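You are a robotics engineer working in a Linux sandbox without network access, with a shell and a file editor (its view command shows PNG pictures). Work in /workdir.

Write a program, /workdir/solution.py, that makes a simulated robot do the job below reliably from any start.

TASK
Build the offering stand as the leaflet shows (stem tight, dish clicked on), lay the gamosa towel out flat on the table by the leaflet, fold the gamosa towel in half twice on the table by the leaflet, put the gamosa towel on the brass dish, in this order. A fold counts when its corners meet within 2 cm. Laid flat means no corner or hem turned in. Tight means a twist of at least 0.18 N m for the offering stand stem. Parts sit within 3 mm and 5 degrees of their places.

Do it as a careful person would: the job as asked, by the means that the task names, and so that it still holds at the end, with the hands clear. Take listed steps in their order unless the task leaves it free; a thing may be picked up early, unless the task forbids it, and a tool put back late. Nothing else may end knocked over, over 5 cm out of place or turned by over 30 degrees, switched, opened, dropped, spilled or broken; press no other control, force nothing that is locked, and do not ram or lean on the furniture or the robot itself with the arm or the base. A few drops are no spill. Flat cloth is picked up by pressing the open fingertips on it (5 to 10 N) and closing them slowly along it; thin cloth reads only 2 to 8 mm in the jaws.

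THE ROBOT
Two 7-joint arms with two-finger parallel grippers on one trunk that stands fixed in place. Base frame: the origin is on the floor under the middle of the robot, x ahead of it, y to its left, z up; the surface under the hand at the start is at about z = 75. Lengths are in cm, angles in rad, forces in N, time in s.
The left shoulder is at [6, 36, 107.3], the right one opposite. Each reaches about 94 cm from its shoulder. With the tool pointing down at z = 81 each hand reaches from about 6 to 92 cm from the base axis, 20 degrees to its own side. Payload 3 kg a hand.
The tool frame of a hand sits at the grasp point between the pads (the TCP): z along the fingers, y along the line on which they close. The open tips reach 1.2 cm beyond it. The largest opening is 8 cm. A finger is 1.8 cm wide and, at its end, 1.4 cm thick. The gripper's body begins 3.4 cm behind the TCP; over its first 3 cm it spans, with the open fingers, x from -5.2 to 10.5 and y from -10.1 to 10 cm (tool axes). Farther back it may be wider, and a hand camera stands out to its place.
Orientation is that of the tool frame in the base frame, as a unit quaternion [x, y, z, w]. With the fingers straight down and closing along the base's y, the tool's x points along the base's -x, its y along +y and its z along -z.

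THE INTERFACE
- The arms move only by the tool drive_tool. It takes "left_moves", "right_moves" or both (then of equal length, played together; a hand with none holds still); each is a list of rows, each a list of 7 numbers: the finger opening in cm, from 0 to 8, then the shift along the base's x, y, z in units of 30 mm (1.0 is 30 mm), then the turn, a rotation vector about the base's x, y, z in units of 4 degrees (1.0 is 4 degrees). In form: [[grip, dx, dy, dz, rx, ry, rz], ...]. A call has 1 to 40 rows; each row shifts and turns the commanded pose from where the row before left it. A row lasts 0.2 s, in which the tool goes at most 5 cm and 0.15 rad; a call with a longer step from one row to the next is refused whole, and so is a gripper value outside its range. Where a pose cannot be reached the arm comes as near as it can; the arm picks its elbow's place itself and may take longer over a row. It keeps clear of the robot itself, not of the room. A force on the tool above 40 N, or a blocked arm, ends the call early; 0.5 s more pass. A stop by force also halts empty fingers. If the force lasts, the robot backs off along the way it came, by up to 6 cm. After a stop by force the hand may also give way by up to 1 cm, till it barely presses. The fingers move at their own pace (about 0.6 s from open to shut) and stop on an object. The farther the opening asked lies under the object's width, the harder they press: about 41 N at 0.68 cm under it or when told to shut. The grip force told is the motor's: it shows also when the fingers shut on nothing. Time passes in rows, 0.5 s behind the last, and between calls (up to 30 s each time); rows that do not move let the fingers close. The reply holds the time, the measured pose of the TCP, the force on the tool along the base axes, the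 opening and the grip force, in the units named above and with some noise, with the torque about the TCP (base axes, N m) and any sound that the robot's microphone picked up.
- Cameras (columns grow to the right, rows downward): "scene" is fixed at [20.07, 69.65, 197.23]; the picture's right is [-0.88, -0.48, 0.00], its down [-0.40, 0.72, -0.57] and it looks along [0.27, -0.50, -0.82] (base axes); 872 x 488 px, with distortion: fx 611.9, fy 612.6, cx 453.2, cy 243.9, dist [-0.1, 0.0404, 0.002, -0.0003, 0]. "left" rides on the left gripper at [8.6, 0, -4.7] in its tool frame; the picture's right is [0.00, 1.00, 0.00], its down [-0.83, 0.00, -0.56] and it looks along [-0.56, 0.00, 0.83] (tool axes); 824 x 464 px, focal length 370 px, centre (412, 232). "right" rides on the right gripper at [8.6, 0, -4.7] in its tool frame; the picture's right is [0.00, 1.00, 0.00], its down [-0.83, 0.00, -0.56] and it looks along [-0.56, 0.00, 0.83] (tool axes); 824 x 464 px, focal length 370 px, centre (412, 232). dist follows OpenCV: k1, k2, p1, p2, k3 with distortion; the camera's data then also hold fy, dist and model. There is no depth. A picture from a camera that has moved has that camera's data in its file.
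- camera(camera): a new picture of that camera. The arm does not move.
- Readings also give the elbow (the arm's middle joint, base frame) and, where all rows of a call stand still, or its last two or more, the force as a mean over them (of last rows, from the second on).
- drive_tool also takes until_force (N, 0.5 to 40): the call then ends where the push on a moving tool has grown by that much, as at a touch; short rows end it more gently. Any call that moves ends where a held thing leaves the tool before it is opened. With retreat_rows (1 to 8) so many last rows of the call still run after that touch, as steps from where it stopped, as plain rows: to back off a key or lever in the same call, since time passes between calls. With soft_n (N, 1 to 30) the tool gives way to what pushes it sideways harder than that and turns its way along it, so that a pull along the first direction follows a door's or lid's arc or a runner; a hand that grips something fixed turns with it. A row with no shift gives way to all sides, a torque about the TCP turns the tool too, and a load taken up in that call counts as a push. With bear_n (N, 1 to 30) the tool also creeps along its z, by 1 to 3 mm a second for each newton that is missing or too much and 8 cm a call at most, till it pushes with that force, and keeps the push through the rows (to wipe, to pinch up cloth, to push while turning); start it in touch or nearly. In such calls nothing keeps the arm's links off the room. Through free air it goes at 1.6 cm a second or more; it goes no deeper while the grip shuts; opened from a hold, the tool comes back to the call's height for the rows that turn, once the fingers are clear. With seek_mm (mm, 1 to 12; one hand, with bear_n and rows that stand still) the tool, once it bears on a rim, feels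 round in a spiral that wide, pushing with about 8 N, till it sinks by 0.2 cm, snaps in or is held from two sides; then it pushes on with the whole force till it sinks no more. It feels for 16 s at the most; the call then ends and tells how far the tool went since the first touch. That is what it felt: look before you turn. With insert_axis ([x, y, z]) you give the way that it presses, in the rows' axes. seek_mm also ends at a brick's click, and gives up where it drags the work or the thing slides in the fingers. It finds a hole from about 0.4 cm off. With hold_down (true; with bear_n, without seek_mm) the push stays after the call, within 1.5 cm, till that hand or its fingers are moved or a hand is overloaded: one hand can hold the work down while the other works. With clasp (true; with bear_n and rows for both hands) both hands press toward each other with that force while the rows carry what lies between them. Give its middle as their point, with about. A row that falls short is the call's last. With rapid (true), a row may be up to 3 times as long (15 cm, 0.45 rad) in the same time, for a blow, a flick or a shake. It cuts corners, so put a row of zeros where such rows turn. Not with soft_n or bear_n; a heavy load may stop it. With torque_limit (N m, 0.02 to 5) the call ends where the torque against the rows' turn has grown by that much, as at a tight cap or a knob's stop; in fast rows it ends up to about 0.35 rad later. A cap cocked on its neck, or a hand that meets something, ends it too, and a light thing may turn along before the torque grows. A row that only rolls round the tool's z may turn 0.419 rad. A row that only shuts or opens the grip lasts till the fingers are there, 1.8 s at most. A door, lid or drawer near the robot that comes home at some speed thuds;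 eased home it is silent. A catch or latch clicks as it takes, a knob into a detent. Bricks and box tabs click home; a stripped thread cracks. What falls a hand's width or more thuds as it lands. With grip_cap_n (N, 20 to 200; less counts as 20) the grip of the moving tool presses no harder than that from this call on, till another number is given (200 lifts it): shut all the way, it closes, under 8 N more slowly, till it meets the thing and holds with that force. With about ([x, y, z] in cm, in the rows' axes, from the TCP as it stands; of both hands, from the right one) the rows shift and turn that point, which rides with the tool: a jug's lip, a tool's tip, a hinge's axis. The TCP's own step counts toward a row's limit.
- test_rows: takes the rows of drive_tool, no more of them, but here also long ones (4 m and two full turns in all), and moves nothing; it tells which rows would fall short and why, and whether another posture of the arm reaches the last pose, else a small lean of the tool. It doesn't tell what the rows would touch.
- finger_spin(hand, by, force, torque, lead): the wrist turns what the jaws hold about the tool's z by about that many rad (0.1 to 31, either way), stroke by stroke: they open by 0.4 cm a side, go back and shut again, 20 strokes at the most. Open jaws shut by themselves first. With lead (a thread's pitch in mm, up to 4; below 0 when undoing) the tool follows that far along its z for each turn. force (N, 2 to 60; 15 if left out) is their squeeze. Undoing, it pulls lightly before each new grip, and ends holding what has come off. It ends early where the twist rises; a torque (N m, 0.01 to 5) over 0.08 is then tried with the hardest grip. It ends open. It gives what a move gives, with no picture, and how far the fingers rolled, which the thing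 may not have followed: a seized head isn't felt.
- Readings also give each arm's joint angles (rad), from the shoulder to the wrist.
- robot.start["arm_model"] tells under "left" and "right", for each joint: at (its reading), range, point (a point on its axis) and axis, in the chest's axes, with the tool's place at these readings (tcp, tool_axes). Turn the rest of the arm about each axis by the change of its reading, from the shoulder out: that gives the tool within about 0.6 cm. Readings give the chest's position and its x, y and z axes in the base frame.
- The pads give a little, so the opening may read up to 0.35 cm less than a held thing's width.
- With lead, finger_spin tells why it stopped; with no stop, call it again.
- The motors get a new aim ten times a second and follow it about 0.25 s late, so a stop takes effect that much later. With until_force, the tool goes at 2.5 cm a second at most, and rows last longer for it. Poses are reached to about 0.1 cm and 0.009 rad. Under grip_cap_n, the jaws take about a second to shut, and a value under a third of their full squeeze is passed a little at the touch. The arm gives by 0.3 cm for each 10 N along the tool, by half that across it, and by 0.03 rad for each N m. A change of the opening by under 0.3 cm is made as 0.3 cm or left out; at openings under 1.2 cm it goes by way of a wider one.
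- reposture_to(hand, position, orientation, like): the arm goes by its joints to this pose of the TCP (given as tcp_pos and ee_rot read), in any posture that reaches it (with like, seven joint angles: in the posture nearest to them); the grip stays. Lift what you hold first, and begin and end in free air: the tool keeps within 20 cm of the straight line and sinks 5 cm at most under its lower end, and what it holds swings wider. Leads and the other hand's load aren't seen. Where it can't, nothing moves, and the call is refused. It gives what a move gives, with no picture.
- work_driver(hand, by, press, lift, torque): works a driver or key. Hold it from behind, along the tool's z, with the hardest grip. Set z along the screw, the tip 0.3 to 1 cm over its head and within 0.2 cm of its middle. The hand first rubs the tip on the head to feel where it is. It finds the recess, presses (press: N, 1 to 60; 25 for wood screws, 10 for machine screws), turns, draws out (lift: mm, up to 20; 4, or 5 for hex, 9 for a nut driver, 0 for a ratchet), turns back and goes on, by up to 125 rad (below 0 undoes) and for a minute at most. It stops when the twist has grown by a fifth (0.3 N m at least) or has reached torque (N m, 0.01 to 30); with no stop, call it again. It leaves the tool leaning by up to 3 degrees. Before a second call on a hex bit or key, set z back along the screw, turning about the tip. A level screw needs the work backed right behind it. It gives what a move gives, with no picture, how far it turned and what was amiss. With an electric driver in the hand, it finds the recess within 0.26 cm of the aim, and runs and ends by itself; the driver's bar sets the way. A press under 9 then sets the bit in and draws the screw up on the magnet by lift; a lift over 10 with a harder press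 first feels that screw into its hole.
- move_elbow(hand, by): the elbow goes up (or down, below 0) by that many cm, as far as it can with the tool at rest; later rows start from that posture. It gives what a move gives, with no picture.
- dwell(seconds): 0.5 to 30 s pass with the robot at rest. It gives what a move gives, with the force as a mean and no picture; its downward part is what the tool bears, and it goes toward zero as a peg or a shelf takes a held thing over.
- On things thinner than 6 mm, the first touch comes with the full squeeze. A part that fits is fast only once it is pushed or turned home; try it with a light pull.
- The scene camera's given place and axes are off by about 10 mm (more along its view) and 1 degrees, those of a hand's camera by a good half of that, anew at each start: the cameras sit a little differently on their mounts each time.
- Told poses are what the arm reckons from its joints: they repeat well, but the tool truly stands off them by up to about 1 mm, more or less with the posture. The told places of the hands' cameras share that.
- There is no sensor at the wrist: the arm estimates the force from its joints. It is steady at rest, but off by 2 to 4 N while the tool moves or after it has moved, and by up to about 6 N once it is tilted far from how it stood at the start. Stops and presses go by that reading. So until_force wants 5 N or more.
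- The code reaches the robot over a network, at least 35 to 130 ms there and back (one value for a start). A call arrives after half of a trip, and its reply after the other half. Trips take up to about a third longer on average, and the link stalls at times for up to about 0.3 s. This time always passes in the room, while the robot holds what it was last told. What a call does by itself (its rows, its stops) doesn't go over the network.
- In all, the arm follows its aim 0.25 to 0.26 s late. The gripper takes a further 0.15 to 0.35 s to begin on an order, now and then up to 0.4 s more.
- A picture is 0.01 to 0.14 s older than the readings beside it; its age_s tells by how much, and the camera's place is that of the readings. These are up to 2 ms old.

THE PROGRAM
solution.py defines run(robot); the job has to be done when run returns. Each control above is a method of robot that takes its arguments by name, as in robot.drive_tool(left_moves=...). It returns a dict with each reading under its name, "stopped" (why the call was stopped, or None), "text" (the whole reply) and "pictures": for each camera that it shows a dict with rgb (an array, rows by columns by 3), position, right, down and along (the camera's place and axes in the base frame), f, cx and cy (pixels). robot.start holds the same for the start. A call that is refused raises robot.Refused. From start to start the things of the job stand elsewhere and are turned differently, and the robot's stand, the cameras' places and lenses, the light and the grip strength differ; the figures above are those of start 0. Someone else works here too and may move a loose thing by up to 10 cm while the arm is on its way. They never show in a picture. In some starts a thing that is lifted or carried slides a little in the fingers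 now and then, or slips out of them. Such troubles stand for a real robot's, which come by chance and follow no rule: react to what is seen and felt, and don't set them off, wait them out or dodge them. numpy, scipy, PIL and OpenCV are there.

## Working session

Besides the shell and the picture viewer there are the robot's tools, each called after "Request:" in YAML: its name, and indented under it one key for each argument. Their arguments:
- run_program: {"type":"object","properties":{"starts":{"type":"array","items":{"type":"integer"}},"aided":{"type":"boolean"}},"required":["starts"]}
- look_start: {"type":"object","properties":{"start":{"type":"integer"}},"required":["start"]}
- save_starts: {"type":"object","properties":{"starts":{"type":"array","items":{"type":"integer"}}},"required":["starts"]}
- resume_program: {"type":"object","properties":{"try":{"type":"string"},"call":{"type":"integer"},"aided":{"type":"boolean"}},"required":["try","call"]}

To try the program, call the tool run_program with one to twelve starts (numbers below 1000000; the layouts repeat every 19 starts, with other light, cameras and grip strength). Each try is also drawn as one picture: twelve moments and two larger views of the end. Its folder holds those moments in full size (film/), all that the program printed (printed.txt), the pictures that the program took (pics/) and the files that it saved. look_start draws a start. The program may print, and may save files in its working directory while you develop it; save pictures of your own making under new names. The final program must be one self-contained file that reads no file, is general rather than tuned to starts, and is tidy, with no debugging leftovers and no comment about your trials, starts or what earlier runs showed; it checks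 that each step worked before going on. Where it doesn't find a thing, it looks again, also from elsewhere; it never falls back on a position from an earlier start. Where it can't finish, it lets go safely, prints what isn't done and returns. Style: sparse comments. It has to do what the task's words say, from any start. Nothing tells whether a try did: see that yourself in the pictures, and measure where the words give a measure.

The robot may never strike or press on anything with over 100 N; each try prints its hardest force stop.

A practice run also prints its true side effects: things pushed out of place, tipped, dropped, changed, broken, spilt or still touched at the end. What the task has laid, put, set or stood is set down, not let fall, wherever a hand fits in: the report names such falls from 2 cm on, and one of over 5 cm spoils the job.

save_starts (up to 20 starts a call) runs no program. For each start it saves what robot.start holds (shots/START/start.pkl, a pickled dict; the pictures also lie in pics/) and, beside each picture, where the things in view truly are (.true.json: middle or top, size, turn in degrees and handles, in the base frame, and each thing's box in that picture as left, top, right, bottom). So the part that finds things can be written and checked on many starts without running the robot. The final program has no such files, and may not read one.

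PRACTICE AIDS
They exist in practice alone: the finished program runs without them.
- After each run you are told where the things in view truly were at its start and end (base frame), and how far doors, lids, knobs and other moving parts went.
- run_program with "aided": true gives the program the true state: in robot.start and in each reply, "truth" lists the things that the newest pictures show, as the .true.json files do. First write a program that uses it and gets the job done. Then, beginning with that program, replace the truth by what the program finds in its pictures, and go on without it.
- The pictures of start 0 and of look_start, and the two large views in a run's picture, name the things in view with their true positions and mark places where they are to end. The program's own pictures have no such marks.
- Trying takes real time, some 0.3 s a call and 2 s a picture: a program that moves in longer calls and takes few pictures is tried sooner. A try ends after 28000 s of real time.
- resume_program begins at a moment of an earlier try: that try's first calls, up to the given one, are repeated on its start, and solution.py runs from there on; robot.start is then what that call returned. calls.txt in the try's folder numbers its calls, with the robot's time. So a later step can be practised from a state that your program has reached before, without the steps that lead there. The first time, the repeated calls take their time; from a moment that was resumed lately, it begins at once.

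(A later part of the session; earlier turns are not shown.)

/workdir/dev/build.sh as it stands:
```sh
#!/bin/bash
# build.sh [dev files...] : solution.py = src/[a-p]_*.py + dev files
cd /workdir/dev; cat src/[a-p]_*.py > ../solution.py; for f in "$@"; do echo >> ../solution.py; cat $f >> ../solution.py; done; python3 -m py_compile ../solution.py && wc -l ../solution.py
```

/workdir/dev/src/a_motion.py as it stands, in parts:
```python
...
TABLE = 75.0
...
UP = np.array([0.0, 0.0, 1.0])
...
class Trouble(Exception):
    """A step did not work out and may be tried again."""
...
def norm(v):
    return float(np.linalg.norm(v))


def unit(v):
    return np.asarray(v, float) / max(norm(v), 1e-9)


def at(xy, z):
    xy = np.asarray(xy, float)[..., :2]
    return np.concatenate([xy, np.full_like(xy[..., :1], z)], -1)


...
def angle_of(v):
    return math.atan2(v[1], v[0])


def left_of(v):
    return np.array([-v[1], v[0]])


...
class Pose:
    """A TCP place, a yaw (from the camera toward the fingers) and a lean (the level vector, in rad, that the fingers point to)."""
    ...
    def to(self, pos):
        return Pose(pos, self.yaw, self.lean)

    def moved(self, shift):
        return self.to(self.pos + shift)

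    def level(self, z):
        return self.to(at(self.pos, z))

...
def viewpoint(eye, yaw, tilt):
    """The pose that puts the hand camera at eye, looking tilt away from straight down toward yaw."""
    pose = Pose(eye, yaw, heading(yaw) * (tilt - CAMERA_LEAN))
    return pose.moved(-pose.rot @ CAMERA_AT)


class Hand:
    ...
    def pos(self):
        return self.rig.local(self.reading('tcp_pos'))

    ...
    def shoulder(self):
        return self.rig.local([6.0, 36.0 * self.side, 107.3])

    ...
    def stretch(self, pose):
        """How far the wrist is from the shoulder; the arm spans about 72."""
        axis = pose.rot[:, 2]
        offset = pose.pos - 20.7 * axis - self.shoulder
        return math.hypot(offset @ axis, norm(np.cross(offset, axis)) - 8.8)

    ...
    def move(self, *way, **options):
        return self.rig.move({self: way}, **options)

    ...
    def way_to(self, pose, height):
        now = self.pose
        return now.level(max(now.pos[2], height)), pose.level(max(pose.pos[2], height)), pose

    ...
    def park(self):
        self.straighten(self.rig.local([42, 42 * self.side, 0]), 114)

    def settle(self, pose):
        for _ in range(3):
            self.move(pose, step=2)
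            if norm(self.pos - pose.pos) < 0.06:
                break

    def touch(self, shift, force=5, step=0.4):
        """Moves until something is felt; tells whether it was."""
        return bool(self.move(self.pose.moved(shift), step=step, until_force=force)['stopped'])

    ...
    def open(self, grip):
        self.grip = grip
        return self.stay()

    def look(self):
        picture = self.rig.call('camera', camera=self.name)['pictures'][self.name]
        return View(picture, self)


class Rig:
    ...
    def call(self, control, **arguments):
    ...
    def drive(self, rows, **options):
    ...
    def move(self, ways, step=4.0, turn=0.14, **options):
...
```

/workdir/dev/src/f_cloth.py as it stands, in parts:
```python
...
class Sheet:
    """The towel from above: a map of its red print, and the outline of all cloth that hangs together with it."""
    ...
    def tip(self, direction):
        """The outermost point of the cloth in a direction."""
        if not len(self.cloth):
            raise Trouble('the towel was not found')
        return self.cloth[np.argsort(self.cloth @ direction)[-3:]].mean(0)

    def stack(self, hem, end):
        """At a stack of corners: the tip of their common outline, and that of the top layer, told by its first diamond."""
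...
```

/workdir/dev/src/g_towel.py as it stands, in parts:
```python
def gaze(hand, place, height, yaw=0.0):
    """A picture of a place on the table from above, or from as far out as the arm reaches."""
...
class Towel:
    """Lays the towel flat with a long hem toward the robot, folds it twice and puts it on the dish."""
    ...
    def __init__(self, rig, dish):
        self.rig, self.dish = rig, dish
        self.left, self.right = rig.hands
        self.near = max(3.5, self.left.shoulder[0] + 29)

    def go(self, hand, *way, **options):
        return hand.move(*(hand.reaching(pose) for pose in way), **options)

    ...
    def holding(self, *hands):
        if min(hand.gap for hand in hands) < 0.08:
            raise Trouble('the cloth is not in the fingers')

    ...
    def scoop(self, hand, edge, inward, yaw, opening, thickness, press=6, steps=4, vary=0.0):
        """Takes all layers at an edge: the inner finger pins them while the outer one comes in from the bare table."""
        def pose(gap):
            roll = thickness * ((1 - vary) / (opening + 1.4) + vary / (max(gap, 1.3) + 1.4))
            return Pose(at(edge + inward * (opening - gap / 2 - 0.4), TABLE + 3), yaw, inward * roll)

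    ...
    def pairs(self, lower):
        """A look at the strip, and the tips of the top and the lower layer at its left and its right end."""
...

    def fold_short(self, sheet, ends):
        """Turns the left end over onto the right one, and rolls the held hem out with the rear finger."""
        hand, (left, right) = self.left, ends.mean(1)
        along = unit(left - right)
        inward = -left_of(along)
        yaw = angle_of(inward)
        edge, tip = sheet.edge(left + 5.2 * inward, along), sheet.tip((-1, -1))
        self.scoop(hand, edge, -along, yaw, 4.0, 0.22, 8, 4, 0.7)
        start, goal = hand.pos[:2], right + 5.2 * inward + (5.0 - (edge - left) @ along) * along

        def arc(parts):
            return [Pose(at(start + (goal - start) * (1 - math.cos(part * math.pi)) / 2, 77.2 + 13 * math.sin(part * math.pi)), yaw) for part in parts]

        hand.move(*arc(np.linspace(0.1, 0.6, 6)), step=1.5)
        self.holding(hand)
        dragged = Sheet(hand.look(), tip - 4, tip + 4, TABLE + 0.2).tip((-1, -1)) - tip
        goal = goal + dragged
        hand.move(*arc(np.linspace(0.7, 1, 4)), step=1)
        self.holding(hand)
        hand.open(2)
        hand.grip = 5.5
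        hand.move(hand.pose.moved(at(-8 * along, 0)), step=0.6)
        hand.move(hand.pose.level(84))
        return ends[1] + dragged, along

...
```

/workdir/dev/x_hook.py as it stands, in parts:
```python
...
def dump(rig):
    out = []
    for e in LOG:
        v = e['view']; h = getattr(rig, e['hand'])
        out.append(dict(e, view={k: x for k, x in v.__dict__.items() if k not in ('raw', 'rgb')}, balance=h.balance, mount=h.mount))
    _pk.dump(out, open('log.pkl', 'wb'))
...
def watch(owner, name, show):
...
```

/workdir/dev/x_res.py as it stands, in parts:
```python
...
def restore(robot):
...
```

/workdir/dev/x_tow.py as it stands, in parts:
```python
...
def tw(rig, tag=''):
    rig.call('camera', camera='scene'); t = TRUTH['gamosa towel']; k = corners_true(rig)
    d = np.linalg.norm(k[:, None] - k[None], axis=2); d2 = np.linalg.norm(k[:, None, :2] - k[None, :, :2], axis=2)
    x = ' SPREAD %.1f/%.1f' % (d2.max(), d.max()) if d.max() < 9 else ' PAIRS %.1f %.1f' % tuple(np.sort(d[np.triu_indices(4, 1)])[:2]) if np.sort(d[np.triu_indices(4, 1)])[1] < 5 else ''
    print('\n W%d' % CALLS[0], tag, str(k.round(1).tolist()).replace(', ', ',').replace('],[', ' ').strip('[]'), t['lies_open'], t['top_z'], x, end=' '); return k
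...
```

```bash
cd /workdir/dev; cat src/c_survey.py src/d_parts.py src/e_stand.py
```

```text
def survey(rig):
    """Looks round with both hands, calibrates their cameras and takes the table's frame."""
    views = {hand: [] for hand in rig.hands}
    for x, y, z, yaw, tilt in ((42, 22, 116, 35, 30), (32, 22, 125, 0, 20), (52, 22, 122, 0, 8),
                               (48, 42, 118, -50, 30), (62, 38, 120, -95, 20)):
        rig.move({hand: [viewpoint(np.array([x, y * hand.side, z]), rad(yaw) * hand.side, rad(tilt))] for hand in rig.hands})
        for hand in rig.hands:
            views[hand].append(hand.look())
    for hand in rig.hands:
        calibrate(hand, views[hand])
    views = views[rig.left] + views[rig.right]
    origin, yaw, score = find_table(views)
    if score < 0.6:
        raise Trouble('the table was not found')
    rig.adopt_frame(origin, yaw)
    for view in views:
        view.eye, view.axes = rig.local(view.eye), rig.axes.T @ view.axes
    return views


def overhead(hand, place, height, yaw=None, tilt=rad(10)):
    """Brings the camera straight over a place, at a yaw near the given one, and takes a picture."""
    easy = hand.easy_yaw(place)
    wanted = hand.pose.yaw if yaw is None else yaw
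    poses = [viewpoint(at(place, TABLE + height), option, tilt) for option in easy + np.radians(np.arange(-135, 136, 15))]
    poses.sort(key=lambda pose: abs(pose.yaw - wanted) + max(hand.stretch(pose) - 66, 34 - hand.stretch(pose), 0))
    for pose in poses[:8]:
        way = hand.way_to(hand.reaching(pose), pose.pos[2])
        if hand.can(*way):
            hand.move(*way)
            return hand.look()
    raise Trouble('no viewpoint is in reach')


def brass(colours):
    green, blue, _ = chroma(colours)
    return np.maximum(ramp(green - blue, 0.1, 0.3), ramp(colours[..., :2].min(-1), 240, 252))


def silver(colours):
    green, blue, _ = chroma(colours)
    return ramp(green, -0.2, -0.02) * ramp(green - blue, 0.25, 0.1)


class Part:
    """A part of the stand: its circles as (radius, height), and where it was seen last."""

    def __init__(self, name, stuff, rims, bulk):
        self.name, self.stuff, self.rims, self.bulk = name, stuff, rims, bulk
        self.radius, self.level = rims[0]
        self.place = self.axis = None

    def outlines(self):
        yield None, self.radius * around(48), self.level


class Stem(Part):
    PROFILE = np.array([(-3.7, 0), (-3.55, 1.3), (-3.2, 2.15), (-2.7, 2.15), (-1.8, 1.15), (-0.6, 1.15), (0.2, 1.5),
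                        (0.9, 1.2), (1.3, 1.4), (1.95, 2.7), (3.4, 2.7), (3.55, 0)])

    def outlines(self):
        """Standing, or lying with its head toward some side."""
        yield from super().outlines()
        outline = np.vstack([self.PROFILE, self.PROFILE[::-1] * [1, -1]])
        for axis in around(120):
            yield axis, outline @ [axis, left_of(axis)], 2.4


def mosaic(views, stuff, points, z):
    """How much of a stuff the views show at the points, steep sight lines counting most, and where any of them sees."""
    total, weights = 0.0, 1e-9
    for view in views:
        colours, clear = view.sample(at(points, z))
        weight = clear * (1 + ((points - view.eye[:2]) ** 2).sum(-1) / (view.eye[2] - z) ** 2) ** -6.0
        total, weights = total + weight * stuff(colours), weights + weight
    return (total / weights).astype(np.float32), (weights > 1e-5).astype(np.float32)


def spot_part(views, part, others, low, high, step):
    """The best match of the part's outline in a box of the table: score, place and, if it lies, the way to its head."""
    margin = part.radius + 2.5
    points = grid(np.subtract(low, margin), np.add(high, margin), step)
    allowed = np.all((points >= low) & (points <= high), -1)
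    for other in others:
        allowed &= np.linalg.norm(points - other.place, axis=-1) > other.bulk + part.bulk - 0.8
    maps, best, half = {}, (-1.0, None, None), round(margin / step)
    for axis, outline, level in part.outlines():
        if level not in maps:
            maps[level] = mosaic(views, part.stuff, points, TABLE + level)
        amount, seen = maps[level]
        inside = np.zeros((2 * half + 1,) * 2, np.uint8)
        cv2.fillPoly(inside, [np.round((outline[:, ::-1] / step + half) * 16).astype(np.int32)], 1, shift=4)
        band = cv2.getStructuringElement(cv2.MORPH_ELLIPSE, (2 * round((0.8 + part.radius / 16) / step) + 1,) * 2)
        score = np.where(allowed, 0.0, -9.0)
        for sign, area in ((1, inside - cv2.erode(inside, band)), (-1, cv2.dilate(inside, band) - inside)):
            kernel = area / np.float32(area.sum())
            cover = cv2.filter2D(seen, -1, kernel, borderType=cv2.BORDER_CONSTANT)
            score += sign * cv2.filter2D(amount, -1, kernel, borderType=cv2.BORDER_CONSTANT) / np.maximum(cover, 0.1) - 9 * (cover < 0.6)
        index = np.unravel_index(score.argmax(), score.shape)
        if score[index] > best[0]:
            best = float(score[index]), points[index], axis
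    return best


def rim_strength(view, rims, bases, axes=np.eye(3), floor=FINGER_ROW, blur=0.8):
    """For each base point: the mean contrast across circles about it, as far as they are in sight."""
    total, count = 0.0, 0.0
    for radius, height in rims:
        pixels = view.pixels(bases[:, None] + at(radius * around(96), height) @ axes.T)
        across = (np.roll(pixels, 1, 1) - np.roll(pixels, -1, 1))[..., ::-1] * [1, -1]
        across *= blur / (np.linalg.norm(across, axis=-1, keepdims=True) + 1e-6)
        step = np.log((view.colours(pixels + across) + 8) / (view.colours(pixels - across) + 8))
        clear = view.clear(pixels, floor)
        total, count = total + (np.tanh(np.linalg.norm(step, axis=-1) / 0.3) * clear).sum(1), count + clear.sum(1)
    return total / np.maximum(count, 22 * len(rims))


def fit_rims(view, rims, base, reach, axes=np.eye(3), floor=FINGER_ROW):
    """Shifts a base point in its plane till the circles about it lie on edges."""
    for span, step, blur in ((reach, reach / 12, 1.5), (reach / 8, reach / 48, 0.8)):
        bases = base + at(grid((-span, -span), (span, span), step), 0).reshape(-1, 3) @ axes.T
        strength = rim_strength(view, rims, bases, axes, floor, blur)
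        base = bases[strength.argmax()]
    return base, float(strength.max())


def fit_held_dish(view, rims, pivot, base, axes):
    """The base point and axes of a dish that has swung a little about the fingers and may have slid in them."""
    def placed(change):
        spin = turned(axes @ change[:3] / 15)
        return pivot + spin @ (base - pivot) + axes @ [change[3], 0, change[4]], spin @ axes

    def cost(change, blur, rims):
        point, frame = placed(change)
        return 0.02 * change[3:] @ change[3:] - rim_strength(view, rims, point[None], frame, 464, blur)[0]

    def refined(change):
        for blur, size, circles in ((3, 0.2, rims[-2:]), (3, 0.15, rims), (1.5, 0.1, rims), (1, 0.05, rims)):
            fit = minimize(cost, change, (blur, circles), 'Nelder-Mead',
                           options={'initial_simplex': change + np.eye(6, 5) * size, 'xatol': 0.01, 'fatol': 3e-4})
            change = fit.x
        return fit

    guesses = grid((-0.4, -2.6, -2, 0, 0), (0.4, 0.6, 2, 0, 0), 0.2).reshape(-1, 5) * [3, 1, 1, 1, 1]
    guesses = sorted(guesses, key=lambda change: cost(change, 3, rims[-2:]))
    fit = min(map(refined, guesses[:6]), key=lambda fit: fit.fun)
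    return *placed(fit.x), -fit.fun


def persist(what, step, recover, tries=4):
    trouble = None
    for _ in range(tries):
        try:
            if trouble:
                recover()
            return step()
        except Trouble as error:
            trouble = error
            print(f'Could not {what}: {trouble}.')
    raise Stuck(what)


def hand_points(pose, grip):
    """Points on the outside of the fingers, the gripper and its camera."""
    fingers = [(x, grip / 2 + y, z) for x in (-0.9, 0.9) for y, z in ((0, 1.2), (1.4, 1.2), (1.6, -1), (2.6, -3))]
    body = [(x, y, z) for x in (-3.2, 3.2) for y in (0, 5, 10) for z in (-3.4, -9)] + [(-5.2, 0, -5), (7, 2, -3.4), (10.5, 3, -3.4)]
    half = np.array(fingers + body)
    return pose.pos + np.vstack([half, half * [1, -1, 1]]) @ pose.rot.T


class Stand:
    """Builds the stand with the right hand: foot, petal ring, silver collar, stem, dish."""
    SEAT, ROD_TOP, STEM_TOP, DISH_BASE = 81.4, 85.7, 91.2, 90.05
    HANG = rad(40)

    def __init__(self, rig):
        self.rig, self.hand = rig, rig.right
        self.dish = Part('dish', brass, [(16.26, 3.5), (15.41, 3.32), (14.53, 1.5), (9.9, 1.38), (4.92, 1.41)], 13.5)
        self.foot = Part('foot', brass, [(7.48, 0.65), (6.75, 1.2)], 7.5)
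        self.collar = Part('silver collar', silver, [(2.7, 1.3), (0.52, 2.0)], 2.7)
        self.stem = Stem('stem', brass, [(2.7, 6.5)], 2.7)
        self.ring = Part('petal ring', brass, [(2.7, 0.9), (0.52, 1.2)], 2.7)
        self.loose = [self.dish, self.foot, self.collar, self.stem, self.ring]

    def build(self, views):
        self.rig.left.park()
        self.spot_all(views)
        for what, step in (('put the petal ring on the rod', lambda: self.thread(self.ring, 0.0)),
                           ('put the silver collar on the rod', lambda: self.thread(self.collar, 1.2)),
                           ('put the stem on the rod', self.place_stem),
                           ('screw the stem tight', self.tighten),
                           ('click the dish on', self.mount_dish)):
            persist(what, step, self.recover, 5)

    def others(self, part):
        return [other for other in self.loose if other is not part and other.place is not None]

    def spot_all(self, views):
        for index, part in enumerate(self.loose):
            known = [other for other in self.loose[:index] if other.place is not None]
            score, place, axis = spot_part(views, part, known, (0, -HALF_WIDTH), (LEAFLET + 8, HALF_WIDTH), 0.25)
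            part.place, part.axis = (place, axis) if score > 0.3 else (None, None)

    def sweep(self):
        self.spot_all([overhead(self.hand, np.array(place), 38) for place in ((26, -30), (8, -30), (12, -10), (22, 4))])

    def find(self, part, yaw=None):
        """Looks at a part from straight above, following it if it is no longer where it was."""
        for _ in range(5):
            if part.place is None:
                self.sweep()
                if part.place is None:
                    break
            view = overhead(self.hand, part.place, max(26, 22 + 1.2 * part.radius), yaw)
            for reach in (2, 13):
                score, place, axis = spot_part([view], part, self.others(part), part.place - reach, part.place + reach,
                                               0.12 if part.radius < 4 else 0.25)
                if score > (0.75 if part is self.stem else 0.4):
                    break
            if axis is None and place is not None:
                base, strength = fit_rims(view, part.rims, at(place, TABLE), 0.7)
                place, score = base[:2], score * (strength > 0.55)
            part.place, part.axis = (place, axis) if score > 0.35 else (None, None)
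            if part.place is not None and norm(place - view.eye[:2]) < 2.5:
                return
        raise Trouble(f'the {part.name} was not found')

    def clearance(self, pose, grip, target=None):
        """How far the hand stays from the leaflet and from all parts but the target."""
        points = hand_points(pose, grip)
        shapes = {self.foot: ((7.5, 1.3), (5.5, 3.2), (4, 4.8), (2.7, 16.5)), self.dish: ((16.3, 3.5),), self.stem: ((3.9, 6.6),)}
        gaps = [np.maximum(LEAFLET + 0.3 * (points[:, 2] - TABLE) - points[:, 0], abs(points[:, 1]) - 22)]
        for part in self.others(target):
            distance = np.linalg.norm(points[:, :2] - part.place, axis=1)
            gaps += [np.maximum(distance - radius, points[:, 2] - TABLE - top) for radius, top in shapes.get(part, ((2.7, 2),))]
        return np.min(gaps)

    def top_grasp(self, part, z, grip):
        easy = self.hand.easy_yaw(part.place)
        poses = [Pose(at(part.place, z), easy + rad(turn)) for turn in range(-120, 121, 6)]
        return max(poses, key=lambda pose: min(self.clearance(pose, grip, part), 2.5) - 0.3 * abs(pose.yaw - easy))

    def close_on(self, grasp, part, low, high):
        hand = self.hand
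        hand.move(grasp.moved(-3 * grasp.rot[:, 2]), step=2.5)
        if hand.touch(grasp.pos - hand.pos, force=8, step=0.5):
            raise Trouble(f'a finger came down on something at the {part.name}')
        hand.settle(grasp)
        hand.open(0)
        if not low < hand.gap < high:
            hand.open(7.5 if high > 3 else 3)
            raise Trouble(f'the {part.name} was not between the fingers')

    def pick_upright(self, part, z):
        hand = self.hand
        hand.grip = 7.2
        grasp = self.top_grasp(part, z, hand.grip)
        hand.move(*hand.way_to(grasp.level(z + 6.5), 93))
        base, strength = fit_rims(hand.look(), part.rims, at(part.place, TABLE), 1.2)
        if strength < 0.4 or norm(base[:2] - part.place) > 0.6:
            raise Trouble(f'the {part.name} has moved')
        self.close_on(grasp, part, 4.8, 5.7)
        return hand.pos[2] - TABLE

    def holding(self, part):
        if self.hand.gap < 0.2 or (part.radius < 4 and self.hand.gap < 4.6):
            raise Trouble(f'the {part.name} is no longer in the fingers')

    def follow_foot(self, view, least=0.4):
        base, strength = fit_rims(view, self.foot.rims, at(self.foot.place, TABLE), 1.0)
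        if strength > least:
            self.foot.place = base[:2]
        return strength > least

    def over_rod(self, part, hold, z):
        """Carries a part, held that far above its base, till its hole is over the rod."""
        hand = self.hand
        for _ in range(3):
            yaw = wrap(hand.pose.yaw, hand.easy_yaw(self.foot.place))
            hand.move(*hand.way_to(Pose(at(self.foot.place, z), yaw), z), step=2.5)
            self.holding(part)
            view, before = hand.look(), self.foot.place
            if self.follow_foot(view) and norm(self.foot.place - before) < 0.8:
                base, strength = fit_rims(view, part.rims[-1:], hand.pos - hold * UP, 0.8, floor=464)
                offset = base - hand.pos if strength > 0.3 else np.zeros(3)
                return hand.settle(Pose(at(self.foot.place - offset[:2], z), yaw))
            self.find(self.foot)
        raise Trouble('the foot was not where it was seen')

    def lower_onto_rod(self, seat, slack, step):
        hand = self.hand
        for seek in (5, 10, None):
            hand.touch(UP * (seat - 1.5 - hand.pos[2]), force=6, step=step)
            if hand.pos[2] < seat - 1:
                break
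            if hand.pos[2] < seat + slack:
                return
            if seek:
                hand.stay(5, bear_n=8, seek_mm=seek)
                hand.move(hand.pose.moved(0.1 * UP))
        raise Trouble('it did not go onto the rod')

    def thread(self, part, below):
        hand = self.hand
        self.find(self.foot)
        self.find(part)
        hold = self.pick_upright(part, TABLE + 1.5)
        away = unit(part.place - self.dish.place) * np.clip(20.5 - norm(part.place - self.dish.place), 0, 2.5)
        hand.move(hand.pose.moved(at(away, 0.8)), step=1)
        self.over_rod(part, hold, self.ROD_TOP + hold + 0.9)
        self.lower_onto_rod(self.SEAT + below + hold, 0.8, 0.4)
        self.holding(part)
        hand.open(7)
        self.loose.remove(part)
        hand.move(hand.pose.level(94))

    def free_spot(self, part, poses_at):
        """The pose at which a held part is set down: clear of the edges and of the other parts, and not far off."""
        options = []
        for spot in grid((6, -36), (32, 0), 2).reshape(-1, 2):
            room = min(norm(spot - other.place) - other.radius - part.radius for other in self.others(part))
            options += [(min(room, 3) + min(self.clearance(pose, 7, part), 2) - 0.04 * norm(spot - part.place)
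                         - 0.15 * max(abs(self.hand.stretch(pose) - 51) - 12, 0), spot, pose)
                        for pose in poses_at(spot) if room > 0]
        return sorted(options, key=lambda option: -option[0])

    def set_down(self, pose, height):
        hand = self.hand
        hand.move(*hand.way_to(pose.moved(1.5 * UP), height), step=2.5, turn=0.1)
        hand.touch(-3.5 * UP, force=5, step=0.3)
        hand.open(7.2)
        hand.move(hand.pose.moved(-5 * hand.rot[:, 2]), step=2)

    def raise_stem(self):
        """Takes the lying stem by its head, tips it upright and stands it on the table."""
        hand, stem = self.hand, self.stem
        head = at(stem.place + 2.65 * stem.axis, TABLE + 2.7)
        hand.grip = 7.6
        for yaw, lean in ((angle_of(-stem.axis), rad(22)), (angle_of(stem.axis), rad(43))):
            grasp = Pose(head, wrap(yaw, hand.easy_yaw(head)), -stem.axis * lean)
            way = hand.way_to(grasp.moved(-8 * grasp.rot[:, 2]), 95)
            for _, spot, upright in self.free_spot(stem, lambda spot: [
                    Pose(at(spot, TABLE + 5.85), grasp.yaw + turn, heading(angle_of(stem.axis) + turn) * (rad(83.5) - lean))
                    for turn in (0, -0.4, 0.4)])[:40:4]:
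                carry = grasp.moved(3 * UP), grasp.to(upright.pos + 2.5 * UP), upright.moved(2.5 * UP)
                if hand.can(*way, grasp, *carry, upright, upright.moved(-6 * upright.rot[:, 2])):
                    hand.move(*way)
                    self.close_on(grasp, stem, 5.0, 5.7)
                    hand.move(*carry, step=2, turn=0.1)
                    self.holding(stem)
                    self.set_down(upright, 0)
                    stem.place, stem.axis = spot, None
                    return hand.straighten(spot)
        raise Trouble('the stem is out of reach')

    def place_stem(self):
        hand, stem = self.hand, self.stem
        self.find(stem)
        if stem.axis is not None:
            self.raise_stem()
            self.find(stem)
            if stem.axis is not None:
                raise Trouble('the stem fell over')
        hold = self.pick_upright(stem, TABLE + 6.0)
        self.over_rod(stem, hold, self.ROD_TOP + hold + 0.8)
        self.lower_onto_rod(self.ROD_TOP - 0.5 + hold, 0.28, 0.2)
        self.holding(stem)
        hand.open(6.6)
        self.loose.remove(stem)

    def tighten(self):
        """Turns the stem stroke by stroke, bearing down so that the foot stays, till two strokes in a row meet the twist."""
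        hand, turned_by, firm = self.hand, 0.0, 0
        if hand.pos[2] > 93:
            self.find(self.foot)
        for _ in range(14):
            hand.grip = 6.8
            z = self.STEM_TOP - 0.5 + 0.5 * ramp(turned_by, 26, 0)
            start = Pose(at(self.foot.place, z), hand.easy_yaw(self.foot.place) + rad(125))
            if firm:
                start.yaw = min(start.yaw, hand.pose.yaw + 0.8)
            hand.move(*hand.way_to(start, z + 2.5)[:2], turn=0.14)
            if not self.follow_foot(hand.look()):
                raise Trouble('the foot has moved')
            hand.touch(at(self.foot.place, z) - hand.pos, force=8, step=0.5)
            hand.settle(start.to(at(self.foot.place, z)))
            hand.open(0)
            self.holding(self.stem)
            pose = hand.pose
            reply = hand.move(Pose(pose.pos, pose.yaw - (0.8 if firm else 4.7)), turn=0.1 if firm else 0.3, bear_n=20, torque_limit=0.35)
            turned_by += pose.yaw - hand.pose.yaw
            firm = firm + 1 if reply['stopped'] else 0
            hand.open(6.8)
            if firm == 2:
                break
        hand.move(hand.pose.level(self.STEM_TOP + 4))
        hand.grip = 2.0
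        hand.move(hand.pose.level(self.STEM_TOP + 2.5))
        hand.touch(-2.5 * UP, step=0.2)
        top = hand.pos[2] - TIP
        hand.move(hand.pose.level(100))
        if firm < 2 or abs(top - self.STEM_TOP) > 0.35:
            raise Trouble('the stem is not down on the collar')

    def rim_grasp(self, base, side, tilt=0.0):
        """The fingers astride the slanting wall of a dish whose other side hangs down by tilt."""
        out = heading(side)
        return Pose(base + turned(at(-tilt * left_of(out), 0)) @ at(15.4 * out, 2.95), side - math.pi / 2, out * (tilt - rad(23)))

    def carry_height(self, side):
        return self.STEM_TOP + 7 + 10 * max(heading(side) @ unit(self.dish.place - self.foot.place), 0)

    def tipping_way(self, side):
        """Tips the dish up over its far edge and lifts it: held level, it would pry the fingers open."""
        way = []
        for part in np.linspace(0, 1, 5):
            tilt = part * self.HANG
            shift = heading(side) * (14.5 * (math.cos(tilt) - 1) + 2.5 * part) - [1.5 * (part > 0), 0]
            way.append(self.rim_grasp(at(self.dish.place + shift, TABLE + 14.5 * math.sin(tilt)), side, tilt))
        return way + [self.rim_grasp(at(self.dish.place + shift - [2, 0], self.carry_height(side)), side, self.HANG)]

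    def levelling_way(self, place, side):
        """Brings the hanging dish down over the stem, level by the time that the stem takes its weight."""
        return [self.rim_grasp(at(place, self.STEM_TOP + height), side, part * self.HANG) for part, height in
                ((1, self.carry_height(side) - self.STEM_TOP), (1, 4), (0.75, 3), (0.5, 2.2), (0.25, 1.4), (0, 0.6), (0, -1.3))]

    def place_dish(self):
        hand, dish, foot = self.hand, self.dish, self.foot
        self.find(foot)
        self.find(dish)
        hand.grip = 3.0
        plans = []
        for first, last in itertools.product(np.radians(np.arange(135, 230, 15)), np.radians(np.arange(120, 250, 15))):
            up, down = self.tipping_way(first), self.levelling_way(foot.place, last)
            cost = (sum(max(abs(hand.stretch(pose) - 52) - 14, 0) for pose in (up[0], up[-1], down[0], down[-1]))
                    + 3 * abs(first - math.pi) + 2 * abs(last - first) + 10 * max(2 - self.clearance(up[0], 3, dish), 0))
            plans.append((cost, last, up, down))
        for _, side, up, down in sorted(plans, key=lambda plan: plan[0])[:12]:
            way = hand.way_to(up[0].moved(-8 * up[0].rot[:, 2]), 98)
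            if hand.can(*way, *up, *down):
                break
        else:
            raise Trouble('the dish is out of reach')
        hand.move(*way)
        base, strength = fit_rims(hand.look(), dish.rims, at(dish.place, TABLE), 1.2)
        if strength < 0.4 or norm(base[:2] - dish.place) > 0.6:
            raise Trouble('the dish has moved')
        self.close_on(up[0], dish, 0.3, 0.9)
        hand.move(*up[1:-1], step=1.5, turn=0.07)
        self.dish_swing()
        hand.move(up[-1], down[0], step=2, turn=0.07)
        down = self.levelling_way(foot.place - self.dish_swing(), side)
        hand.move(*down[1:-1], step=1.5, turn=0.1)
        hand.move(down[-1], step=0.4, until_force=16)
        self.loose.remove(dish)
        hand.open(3)
        hand.move(hand.pose.moved(-8 * hand.rot[:, 2]), step=2)

    def dish_swing(self):
        """How far the middle of the held dish has swung aside."""
        self.holding(self.dish)
        pivot, axes = self.hand.pos, self.hand.rot @ turned([rad(-23), 0, 0]) @ [[0, 1, 0], [1, 0, 0], [0, 0, -1]]
        base, _, strength = fit_held_dish(self.hand.look(), self.dish.rims, pivot, pivot - axes @ [15.4, 0, 2.95], axes)
        if strength < 0.3 or self.hand.gap > 1.0:
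            raise Trouble('the dish hangs askew in the fingers')
        return (base - pivot) @ axes[:, 1] * axes[:2, 1] * (strength > 0.42)

    def see_dish(self):
        """Whether the dish is seen level on its stem."""
        view = overhead(self.hand, self.foot.place, 46)
        base, strength = fit_rims(view, self.dish.rims, at(self.foot.place, self.DISH_BASE), 1.5)
        if strength > 0.6:
            self.dish.place = self.foot.place = base[:2]
        return strength > 0.6

    def mount_dish(self):
        """Sets the dish on the stem and presses its middle till it clicks."""
        hand, seated = self.hand, self.DISH_BASE + 1.5 + TIP + 0.2
        if self.dish in self.loose:
            self.place_dish()
        self.see_dish()
        hand.grip = 0
        hand.move(*hand.way_to(Pose(at(self.foot.place, seated + 2.5), hand.easy_yaw(self.foot.place)), 102))
        if not hand.touch(-3.3 * UP, force=6, step=0.2) or hand.pos[2] < seated - 0.4:
            self.loose.append(self.dish)
            raise Trouble('the dish is not on the stem')
        clicked = hand.pos[2] > seated + 0.3 and 'heard' in hand.stay(5, bear_n=12, seek_mm=8)
        clicked = 'heard' in hand.stay(10, bear_n=29) or clicked
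        if not clicked:
            hand.move(hand.pose.moved(0.5 * UP))
            clicked = 'heard' in hand.move(hand.pose.moved(-2.5 * UP), step=0.1, until_force=34)
        hand.move(hand.pose.level(102), step=2)
        hand.open(8)
        if not self.see_dish():
            raise Trouble('the dish does not sit level on the stem')
        if not clicked:
            raise Trouble('no click was heard')

    def recover(self):
        """Sets down what the hand still holds, and looks at the parts anew."""
        hand = self.hand
        if hand.grip == 0 and hand.gap > 0.25:
            pose = hand.pose
            if hand.gap > 3:
                part = self.stem if self.collar not in self.loose else self.collar if self.ring not in self.loose else self.ring
                hand.move(pose.level(max(pose.pos[2], 93.5 if part is self.stem else 88.5)), step=2)
                pose = self.free_spot(part, lambda spot: [pose.to(at(spot, TABLE + (6 if part is self.stem else 1.5)))])[0][2]
                self.set_down(pose, 0)
            else:
                self.return_dish()
        hand.grip = max(hand.grip, 3)
        hand.rise(102)
        hand.grip = 8
        hand.straighten(np.array([18.0, -24.0]))
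        if self.dish in self.loose:
            self.sweep()

    def return_dish(self):
        hand = self.hand
        side = hand.pose.yaw + math.pi / 2
        way = self.tipping_way(side)
        if norm(hand.pos[:2] - way[-1].pos[:2]) > 8 and hand.pos[2] > self.STEM_TOP:
            way = self.tipping_way(np.clip(side, rad(135), rad(210)))
            hand.move(way[-1].to(at(hand.pos, way[-1].pos[2])), way[-1], step=2, turn=0.07)
        hand.move(*[pose for pose in way[:0:-1] if pose.pos[2] < hand.pos[2] + 1], way[0].moved([-1.5, 0, 0.2]), step=1.5, turn=0.07)
        hand.open(3)
        hand.move(hand.pose.moved(-6 * hand.rot[:, 2]), step=2)
```

```bash
cd /workdir; cat runs/082_start100/printed.txt; cat runs/082_start100/calls.txt | tail -50 | cut -c1-160; cat dev/t_v.py dev/t_z.py
```

```text
 W1  4.4,-1.4,75.2 6.4,39.7,75.1 6.3,39.8,75.2 5.0,-0.3,75.3 0.51 76.4  PAIRS 0.2 1.3 out6.3,40.2 top6.3,40.1 out4.3,-1.8 top4.4,-1.3 ends [[[6.3, 40.1], [6.4, 39.7]], [[4.4, -1.3], [4.4, -1.4]]] s0.45 
 W16 (-8, 118) 5.4,-7.7,115.9 4.5,-9.7,78.5 3.8,-8.6,78.6 5.3,-8.3,116.7 0.05 119.1  PAIRS 1.0 1.3 
 W19 (3, 104) 5.4,3.2,102.1 5.8,-9.7,75.1 3.5,-5.0,75.8 5.3,2.5,102.9 0.16 105.6  
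 W22 (14, 95) 5.5,14.1,93.3 6.6,-9.4,75.1 3.6,-5.0,75.9 5.5,13.5,94.1 0.28 96.7  
 W25 (33, 88) 5.3,32.8,86.3 5.4,0.5,75.5 4.1,1.5,76.1 5.3,32.3,87.1 0.4 89.8  PAIRS 0.9 1.7 
 W28 (25, 90) 5.5,25.0,88.2 5.4,0.5,75.5 4.1,1.5,76.1 5.4,24.5,89.0 0.32 91.5  PAIRS 0.9 1.7 
 W32 pre 5.6,5.8,78.7 5.4,0.5,75.5 4.1,1.5,76.1 5.5,5.6,79.5 0.26 81.7  SPREAD 5.3/6.5 
 W36 open 6.3,2.1,76.6 5.4,0.5,75.6 4.1,1.5,76.1 5.7,3.2,75.7 0.26 77.9  SPREAD 2.7/2.7 301 489.8 s drive_tool
302 491.8 s drive_tool
303 492.0 s camera
304 492.1 s camera
305 492.3 s camera
306 495.1 s drive_tool
307 495.3 s test_rows
308 496.5 s drive_tool
309 501.6 s reposture_to
310 504.2 s drive_tool
311 504.4 s camera
312 504.5 s camera
313 504.7 s camera
314 505.5 s drive_tool
315 505.6 s camera
316 508.9 s drive_tool
317 512.7 s drive_tool
318 514.2 s drive_tool
319 515.1 s drive_tool
320 515.9 s drive_tool
321 517.9 s drive_tool
322 519.1 s drive_tool
323 520.4 s drive_tool
324 521.6 s drive_tool
325 523.2 s drive_tool
326 531.2 s drive_tool
327 531.4 s camera
328 531.5 s camera
329 534.2 s drive_tool
330 534.3 s camera
331 534.5 s camera
332 536.7 s drive_tool
333 536.8 s camera
334 537.0 s camera
335 539.8 s drive_tool
336 539.9 s camera
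337 540.1 s camera
338 541.7 s drive_tool
339 541.9 s camera
340 542.0 s camera
341 546.5 s drive_tool
342 546.6 s camera
343 546.8 s camera
344 547.0 s camera
345 548.6 s drive_tool
346 548.7 s camera
347 548.9 s camera
348 549.1 s camera
349 550.9 s drive_tool
350 551.0 s camera
exec(open('offl.py').read())
import sys
L=load(sorted(glob.glob('../runs/%s_*'%sys.argv[1]))[int(os.environ.get('I',0))])
sel=[int(a) for a in sys.argv[3:]] or range(len(L))
ims=[]
for i in sel:
    e=L[i]; v=e['view']; im=u8(v.rgb).copy(); fl=e["hand"]=="right" and v.axes[2,2]>-.6
    if 'gamosa towel' in e['truth']:
        for n,p in zip('CBAD',v.pixels(tru(e,'towel','own_corners'))): cv2.putText(im,n,tuple(int(x) for x in np.clip(p,-999,2000)),0,.6,(0,0,255),2)
    if fl: im=im[::-1,::-1].copy()
    cv2.putText(im,'%d c%d %s'%(i,e['call'],e['by'][:2]),(5,20),0,.6,(255,255,0),2); ims.append(cv2.resize(im,None,fx=float(os.environ.get('S',.7)),fy=float(os.environ.get('S',.7)),interpolation=cv2.INTER_AREA))
mont(ims,int(sys.argv[2]))
exec(open('offl.py').read())
# t_z.py RUN cols idx:x0,y0,x1,y1,z ...
L=load(sorted(glob.glob('../runs/%s_*'%sys.argv[1]))[int(os.environ.get('I',0))]); ims=[]; st=float(os.environ.get('ST',.05))
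for a in sys.argv[3:]:
    i,b=a.split(':'); x0,y0,x1,y1,z=map(float,b.split(',')); e=L[int(i)]
    P=grid((x0,y0),(x1,y1),st); c,ok=e['view'].sample(at(P,z),464); im=u8(255*(c/255)**2.2).copy()
    for n,p in zip('CBAD',tru(e,'towel','own_corners')):
        q=tuple(int(v) for v in ((p[:2]-(x0,y0))/st)[::-1]); cv2.circle(im,q,2,(0,0,255),-1); cv2.putText(im,n,q,0,.5,(0,200,255),1)
    ims.append(im)
mont(ims,int(sys.argv[2]))
```

```bash
cd /workdir/dev; cp src/g_towel.py /workdir/tmp/g_towel_ctx5.py; python3 - <<'EOF'
s=open('src/g_towel.py').read()
i=s.index('    def fold_short(')
s=s[:i]+'''    def take_layers(self, hand, edge, along, layers):
        """Scoops up the right end of the folded towel; the gap of the fingers tells whether no layer was left behind."""
        opening, thickness, steps, least = {2: (4.5, 0.22, 4, 0.35), 4: (5.5, 0.39, 5, 0.68)}[layers]
        for extra in (0, 0.06, -0.06):
            self.scoop(hand, edge, along, angle_of(along) - math.pi / 2, opening, thickness + extra, 8, steps, 0.7)
            hand.move(hand.pose.moved(2.5 * UP), step=1)
            if hand.gap > least:
                return
            hand.open(7)
        raise Trouble('a layer stayed on the table')

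    def check(self, tips, what):
        miss = max(norm(a - b) for a, b in itertools.combinations(tips, 2))
        if miss > self.tolerance:
            raise Trouble(f'the corners {what} are {miss:.1f} cm apart')

    def fold_short(self, sheet, ends):
        """Lifts the right end, drags the left half into its place and brings the held end back onto it."""
        hand, (left, right) = self.left, ends.mean(1)
        along = unit(left - right)
        axes = np.array([-left_of(along), along])
        edge = sheet.edge(right + 4.5 * axes[0], -along)
        self.take_layers(hand, edge, along, 2)
        hold = axes @ (edge - right) + [0, 4.0]
        x = self.near + 5.5
        y = next((y for y in np.arange(self.dish[1] + 21, 2) if hand.stretch(Pose((x, y, 116.5), 0)) < 72), 2)

        def trace(*way, step=2):
            self.go(hand, *(Pose((x, y + ahead, z), 0) for ahead, z in way), step=step)
            self.holding(hand)

        self.go(hand, hand.pose.moved([0, 4, 14]), step=2)
        trace((8, 116.5), (0, 116.5))
        self.rig.call('dwell', seconds=1)
        trace((1, 114.5), (8, 112), (20, 104), (32, 95), (43, 86.5))
        trace((34, 90), (23, 87))
        lower = Sheet(hand.look(), (x - 10, y + 2), (x + 12, y + 19), TABLE + 0.25).stack(np.array([0, 1]), np.array([1, 0]))
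        goal = np.mean(lower, 0) + hold
        self.go(hand, Pose(at(goal + [0, 4], 83), 0), Pose(at(goal, 80.5), 0), step=1.2)
        self.holding(hand)
        hand.open(7)
        return lower

    def offer(self, lower):
        """Takes the packet by its open end and trails it down onto the dish."""
        hand, place = self.right, np.mean(lower, 0) + [6, 9]
        self.left.park()
        sheet = Sheet(gaze(hand, place - [0, 4], 28), place - 16, place + 16, TABLE + 0.4)
        along = unit(sheet.tip((-1, 1)) - sheet.tip((-1, -1)))
        inward = -left_of(along)
        tips = sheet.stack(along, inward)
        self.check([*lower, *tips], 'of the second fold')
        self.take_layers(hand, sheet.edge(tips[0] + 5 * inward, -along), along, 4)
        start = hand.pose
        self.go(hand, *(start.to(at(start.pos[:2] + along * ahead, z)) for ahead, z in ((3, 90), (6, 98), (6, 116))), step=2)
        over = self.dish - [1.6, 0]
        self.go(hand, Pose(at(over + [0, 11], 115), 0), step=2)
        self.rig.call('dwell', seconds=1)
        self.go(hand, *(Pose(at(over + [0, y], z), 0) for y, z in ((11, 112), (8, 109), (1, 102), (-5, 96.5))), step=1.2)
        self.holding(hand)
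        hand.open(7)
        hand.move(hand.pose.level(104))
        sheet = Sheet(gaze(hand, self.dish, 45), self.dish - 17, self.dish + 17, self.DISH_FLOOR + 0.4)
        self.check(sheet.stack(np.array([0, 1]), np.array([1, 0])), 'on the dish')
'''
s=s.replace("        self.near = max(3.5, self.left.shoulder[0] + 29)\n","        self.near = max(3.5, self.left.shoulder[0] + 29)\n        self.tolerance = 1.8\n")
open('src/g_towel.py','w').write(s)
EOF
cat > x_e1.py <<'EOF'
def run(robot):
    rig, dish = restore(robot); t = Towel(rig, dish); hand, cam = rig.hands; t.tolerance = 9
    try:
        k = tw(rig); sheet, ends = t.pairs([k[1, :2], k[0, :2]])
        t.offer(t.fold_short(sheet, ends))
    except Trouble as e: print('TROUBLE', e); tw(rig)
    finally: dump(rig)
watch(Towel, 'go', lambda r, t, *a, **k: tw(t.rig, str(a[-1].pos.round(0))) is None and '')
watch(Towel, 'take_layers', lambda r, t, h, *a: 'g%.2f' % h.gap)
EOF
./build.sh x_hook.py x_res.py x_tow.py x_e1.py
```

```text
1557 ../solution.py
```

Request:
resume_program:
  try: "077_start100"
  call: 311
  aided: true

```text
start 100: the program ran to its end; ended at 615 s after 76 calls; force stops 0; side effects: none; picture: runs/083_start100/film.png
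truly, at the start (base frame, cm): offering stand foot middle [61.0, -39.9, 80.3], turned -91.0 degrees; petal ring middle [43.5, -27.0, 75.6], turned 20.0 degrees; silver collar middle [43.2, -37.3, 76.0], turned -3.0 degrees; offering stand stem middle [45.6, -47.0, 77.5], turned -105.0 degrees; brass dish middle [59.0, -14.0, 76.7], turned -90.0 degrees; gamosa towel middle [52.5, 16.8, 76.9], its own corners [[46.2, 20.7, 76.1], [46.1, 7.8, 78.3], [55.0, 2.1, 76.1], [58.4, 21.9, 75.1]], 28% lying open; table by the leaflet top [59.5, -10.0, 75.0], turned -90.0 degrees; brass dish top [59.0, -14.0, 76.5], turned -90.0 degrees
truly, at the end (base frame, cm): offering stand foot middle [61.0, -40.3, 80.3], turned -83.0 degrees; brass dish middle [61.0, -40.3, 91.7], turned -123.0 degrees; gamosa towel middle [60.7, -39.6, 92.3], its own corners [[54.5, -49.9, 91.7], [54.8, -48.1, 91.9], [54.2, -46.2, 91.7], [54.5, -48.9, 92.1]], 25% lying open; table by the leaflet top [59.5, -10.0, 75.0], turned -90.0 degrees; brass dish top [61.0, -40.3, 91.5], turned -123.0 degrees

 W1  4.4,-1.4,75.2 6.4,39.7,75.1 6.3,39.8,75.2 5.0,-0.3,75.3 0.51 76.4  PAIRS 0.2 1.3 out6.3,40.2 top6.3,40.1 out4.3,-1.8 top4.4,-1.3 ends [[[6.3, 40.1], [6.4, 39.7]], [[4.4, -1.3], [4.4, -1.4]]] s0.63 g0.43 
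 W15 [ 9.  6. 93.] 5.6,6.5,89.7 6.4,36.8,75.1 6.2,36.9,75.2 5.3,6.2,91.7 0.39 93.9  PAIRS 0.2 2.0 
 W17 [  9. -10. 116.] 5.6,-10.8,113.6 4.2,-13.9,77.5 3.6,-12.8,77.5 5.3,-10.2,115.6 0.05 118.1  PAIRS 1.3 2.1 
 W20 [ 9. 33. 86.] 5.5,31.7,84.4 3.8,0.1,75.6 2.9,0.8,76.0 5.3,32.4,85.8 0.42 88.4  PAIRS 1.2 1.6 
 W22 [ 9. 13. 87.] 5.7,12.6,84.0 3.8,0.1,75.6 2.9,0.8,76.0 5.3,12.7,86.2 0.28 88.4  PAIRS 1.2 2.2 out3.0,-0.2 top3.9,-0.2 
 W25 [ 8.  4. 80.] 4.7,3.6,77.4 3.8,0.1,75.6 2.9,0.8,76.0 4.2,3.3,79.7 0.25 81.9  SPREAD 3.6/5.2 
 W27 fold_short 4.4,0.3,77.2 3.8,0.1,75.6 2.8,0.8,75.8 3.6,0.9,76.2 0.25 77.6  SPREAD 1.7/2.2 out2.9,-0.5 top3.2,-0.5 s0.77 s0.56 s1.31 g0.72 
 W65 [  8.  11. 116.] 3.8,9.9,115.6 5.0,10.7,116.5 3.8,10.6,115.2 3.8,9.6,116.3 0.08 117.9  SPREAD 1.6/1.8 
 W67 [ 22. -20. 115.] 17.9,-20.7,114.7 19.2,-19.8,115.5 17.9,-20.1,114.1 17.9,-21.0,115.4 0.08 117.0  SPREAD 1.8/1.9 
 W70 [ 22. -36.  96.] 18.0,-37.0,96.1 19.2,-35.9,96.9 17.8,-36.0,95.4 17.9,-37.1,96.9 0.22 98.4  SPREAD 1.8/2.1 out16.4,-40.4 top16.7,-40.4 
 W75 offer 17.0,-40.4,91.7 17.3,-38.6,91.9 16.7,-36.7,91.7 17.0,-39.4,92.1 0.25 93.9  SPREAD 3.7/3.7
```

```bash
cd /workdir/dev; python3 t_z.py 083 3 1:0,-5,20,12,75.25 2:0,-5,20,24,75.4 3:12,-44,35,-16,92; cp ../tmp/a.png ../tmp/b.png; S=.7 python3 t_v.py 083 2
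```

```text
(no output)
```

View /workdir/tmp/b.png

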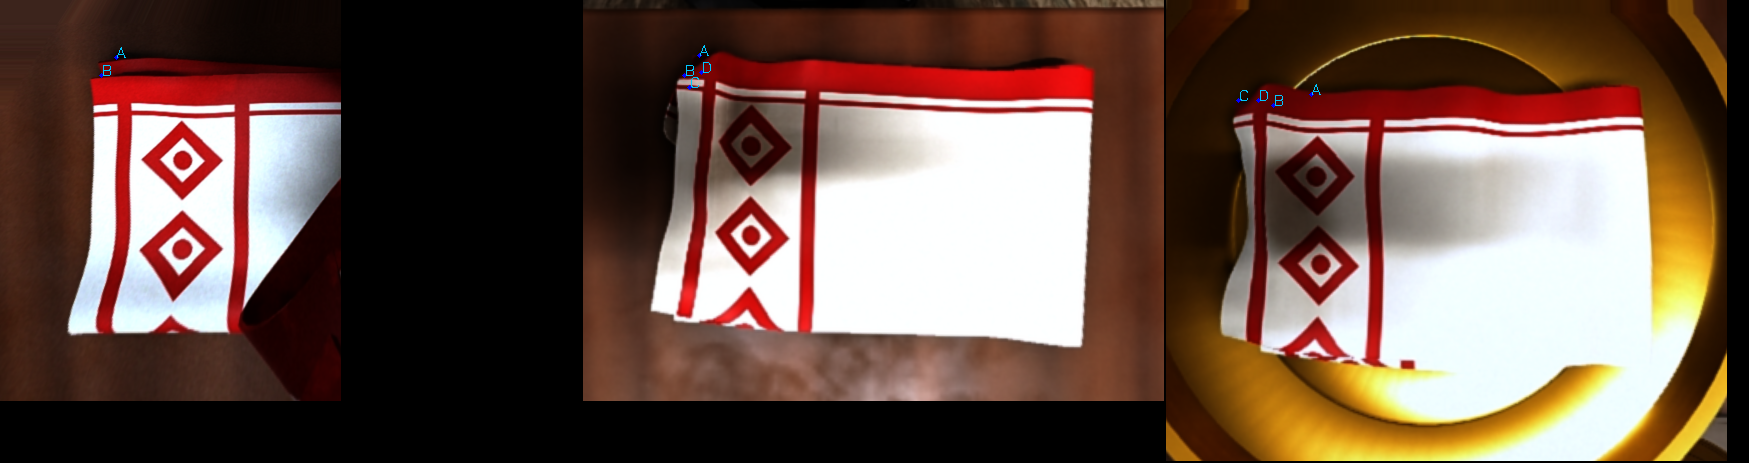

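```bash
cd /workdir/dev
cat > x_e1.py <<'EOF'
def wide_pinch(t, hand, pose, w=7.0, press=8):
    hand.grip = w
    t.go(hand, *hand.way_to(pose, 0), step=3); hand.settle(pose)
    hand.touch(-6 * UP, force=6, step=0.5)
    with suppress(Slip): t.rig.drive({hand: [[float(g)] + [0.0] * 6 for g in (w, w, *np.linspace(w, 1.3, 5), 0.0, 0.0)]}, bear_n=press)
    hand.grip = 0
def run(robot):
    rig, dish = restore(robot); t = Towel(rig, dish); hand, cam = rig.hands; t.tolerance = 9
    try:
        k = tw(rig); sheet, ends = t.pairs([k[1, :2], k[0, :2]])
        pose = viewpoint(np.array([-17, 15, 86.]), 0, rad(66)); cam.move(*cam.way_to(pose, 0))
        left, right = ends.mean(1); along = unit(left - right); inward = -left_of(along); yaw = angle_of(inward)
        crease = sheet.edge((left + right) / 2, inward); print('crease', crease)
        wide_pinch(t, hand, Pose(at(crease - 4 * inward, TABLE + 4), yaw)); print('gap', hand.gap); cam.look(); hand.look()
        x, y = hand.pos[:2]
        hand.move(hand.pose.level(84), step=1.5); cam.look(); tw(rig, 'lift'); print('gap', hand.gap)
        hand.move(Pose((x, y + 4, 99), 0), Pose((x, 34, 99), 0), step=2); rig.call('dwell', seconds=1); cam.look(); tw(rig, 'hang')
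        hand.move(*(Pose((x, y, z), 0, (0, rad(l))) for y, z, l in ((33, 96.5, 0), (26, 94, 10), (16, 88, 25))), step=1.5); cam.look(); tw(rig, 'mid')
        hand.move(*(Pose((x, y, z), 0, (0, rad(l))) for y, z, l in ((8, 82, 35), (4, 80, 35))), step=1.5); cam.look(); tw(rig, 'down')
        hand.open(4); hand.move(hand.pose.moved([0, -3, 4]), step=1); cam.look(); tw(rig, 'open')
        gaze(hand, np.array([13, 14]), 28)
    except Trouble as e: print('TROUBLE', e); tw(rig)
    finally: dump(rig)
EOF
./build.sh x_hook.py x_res.py x_tow.py x_e1.py
```

```text
1571 ../solution.py
```

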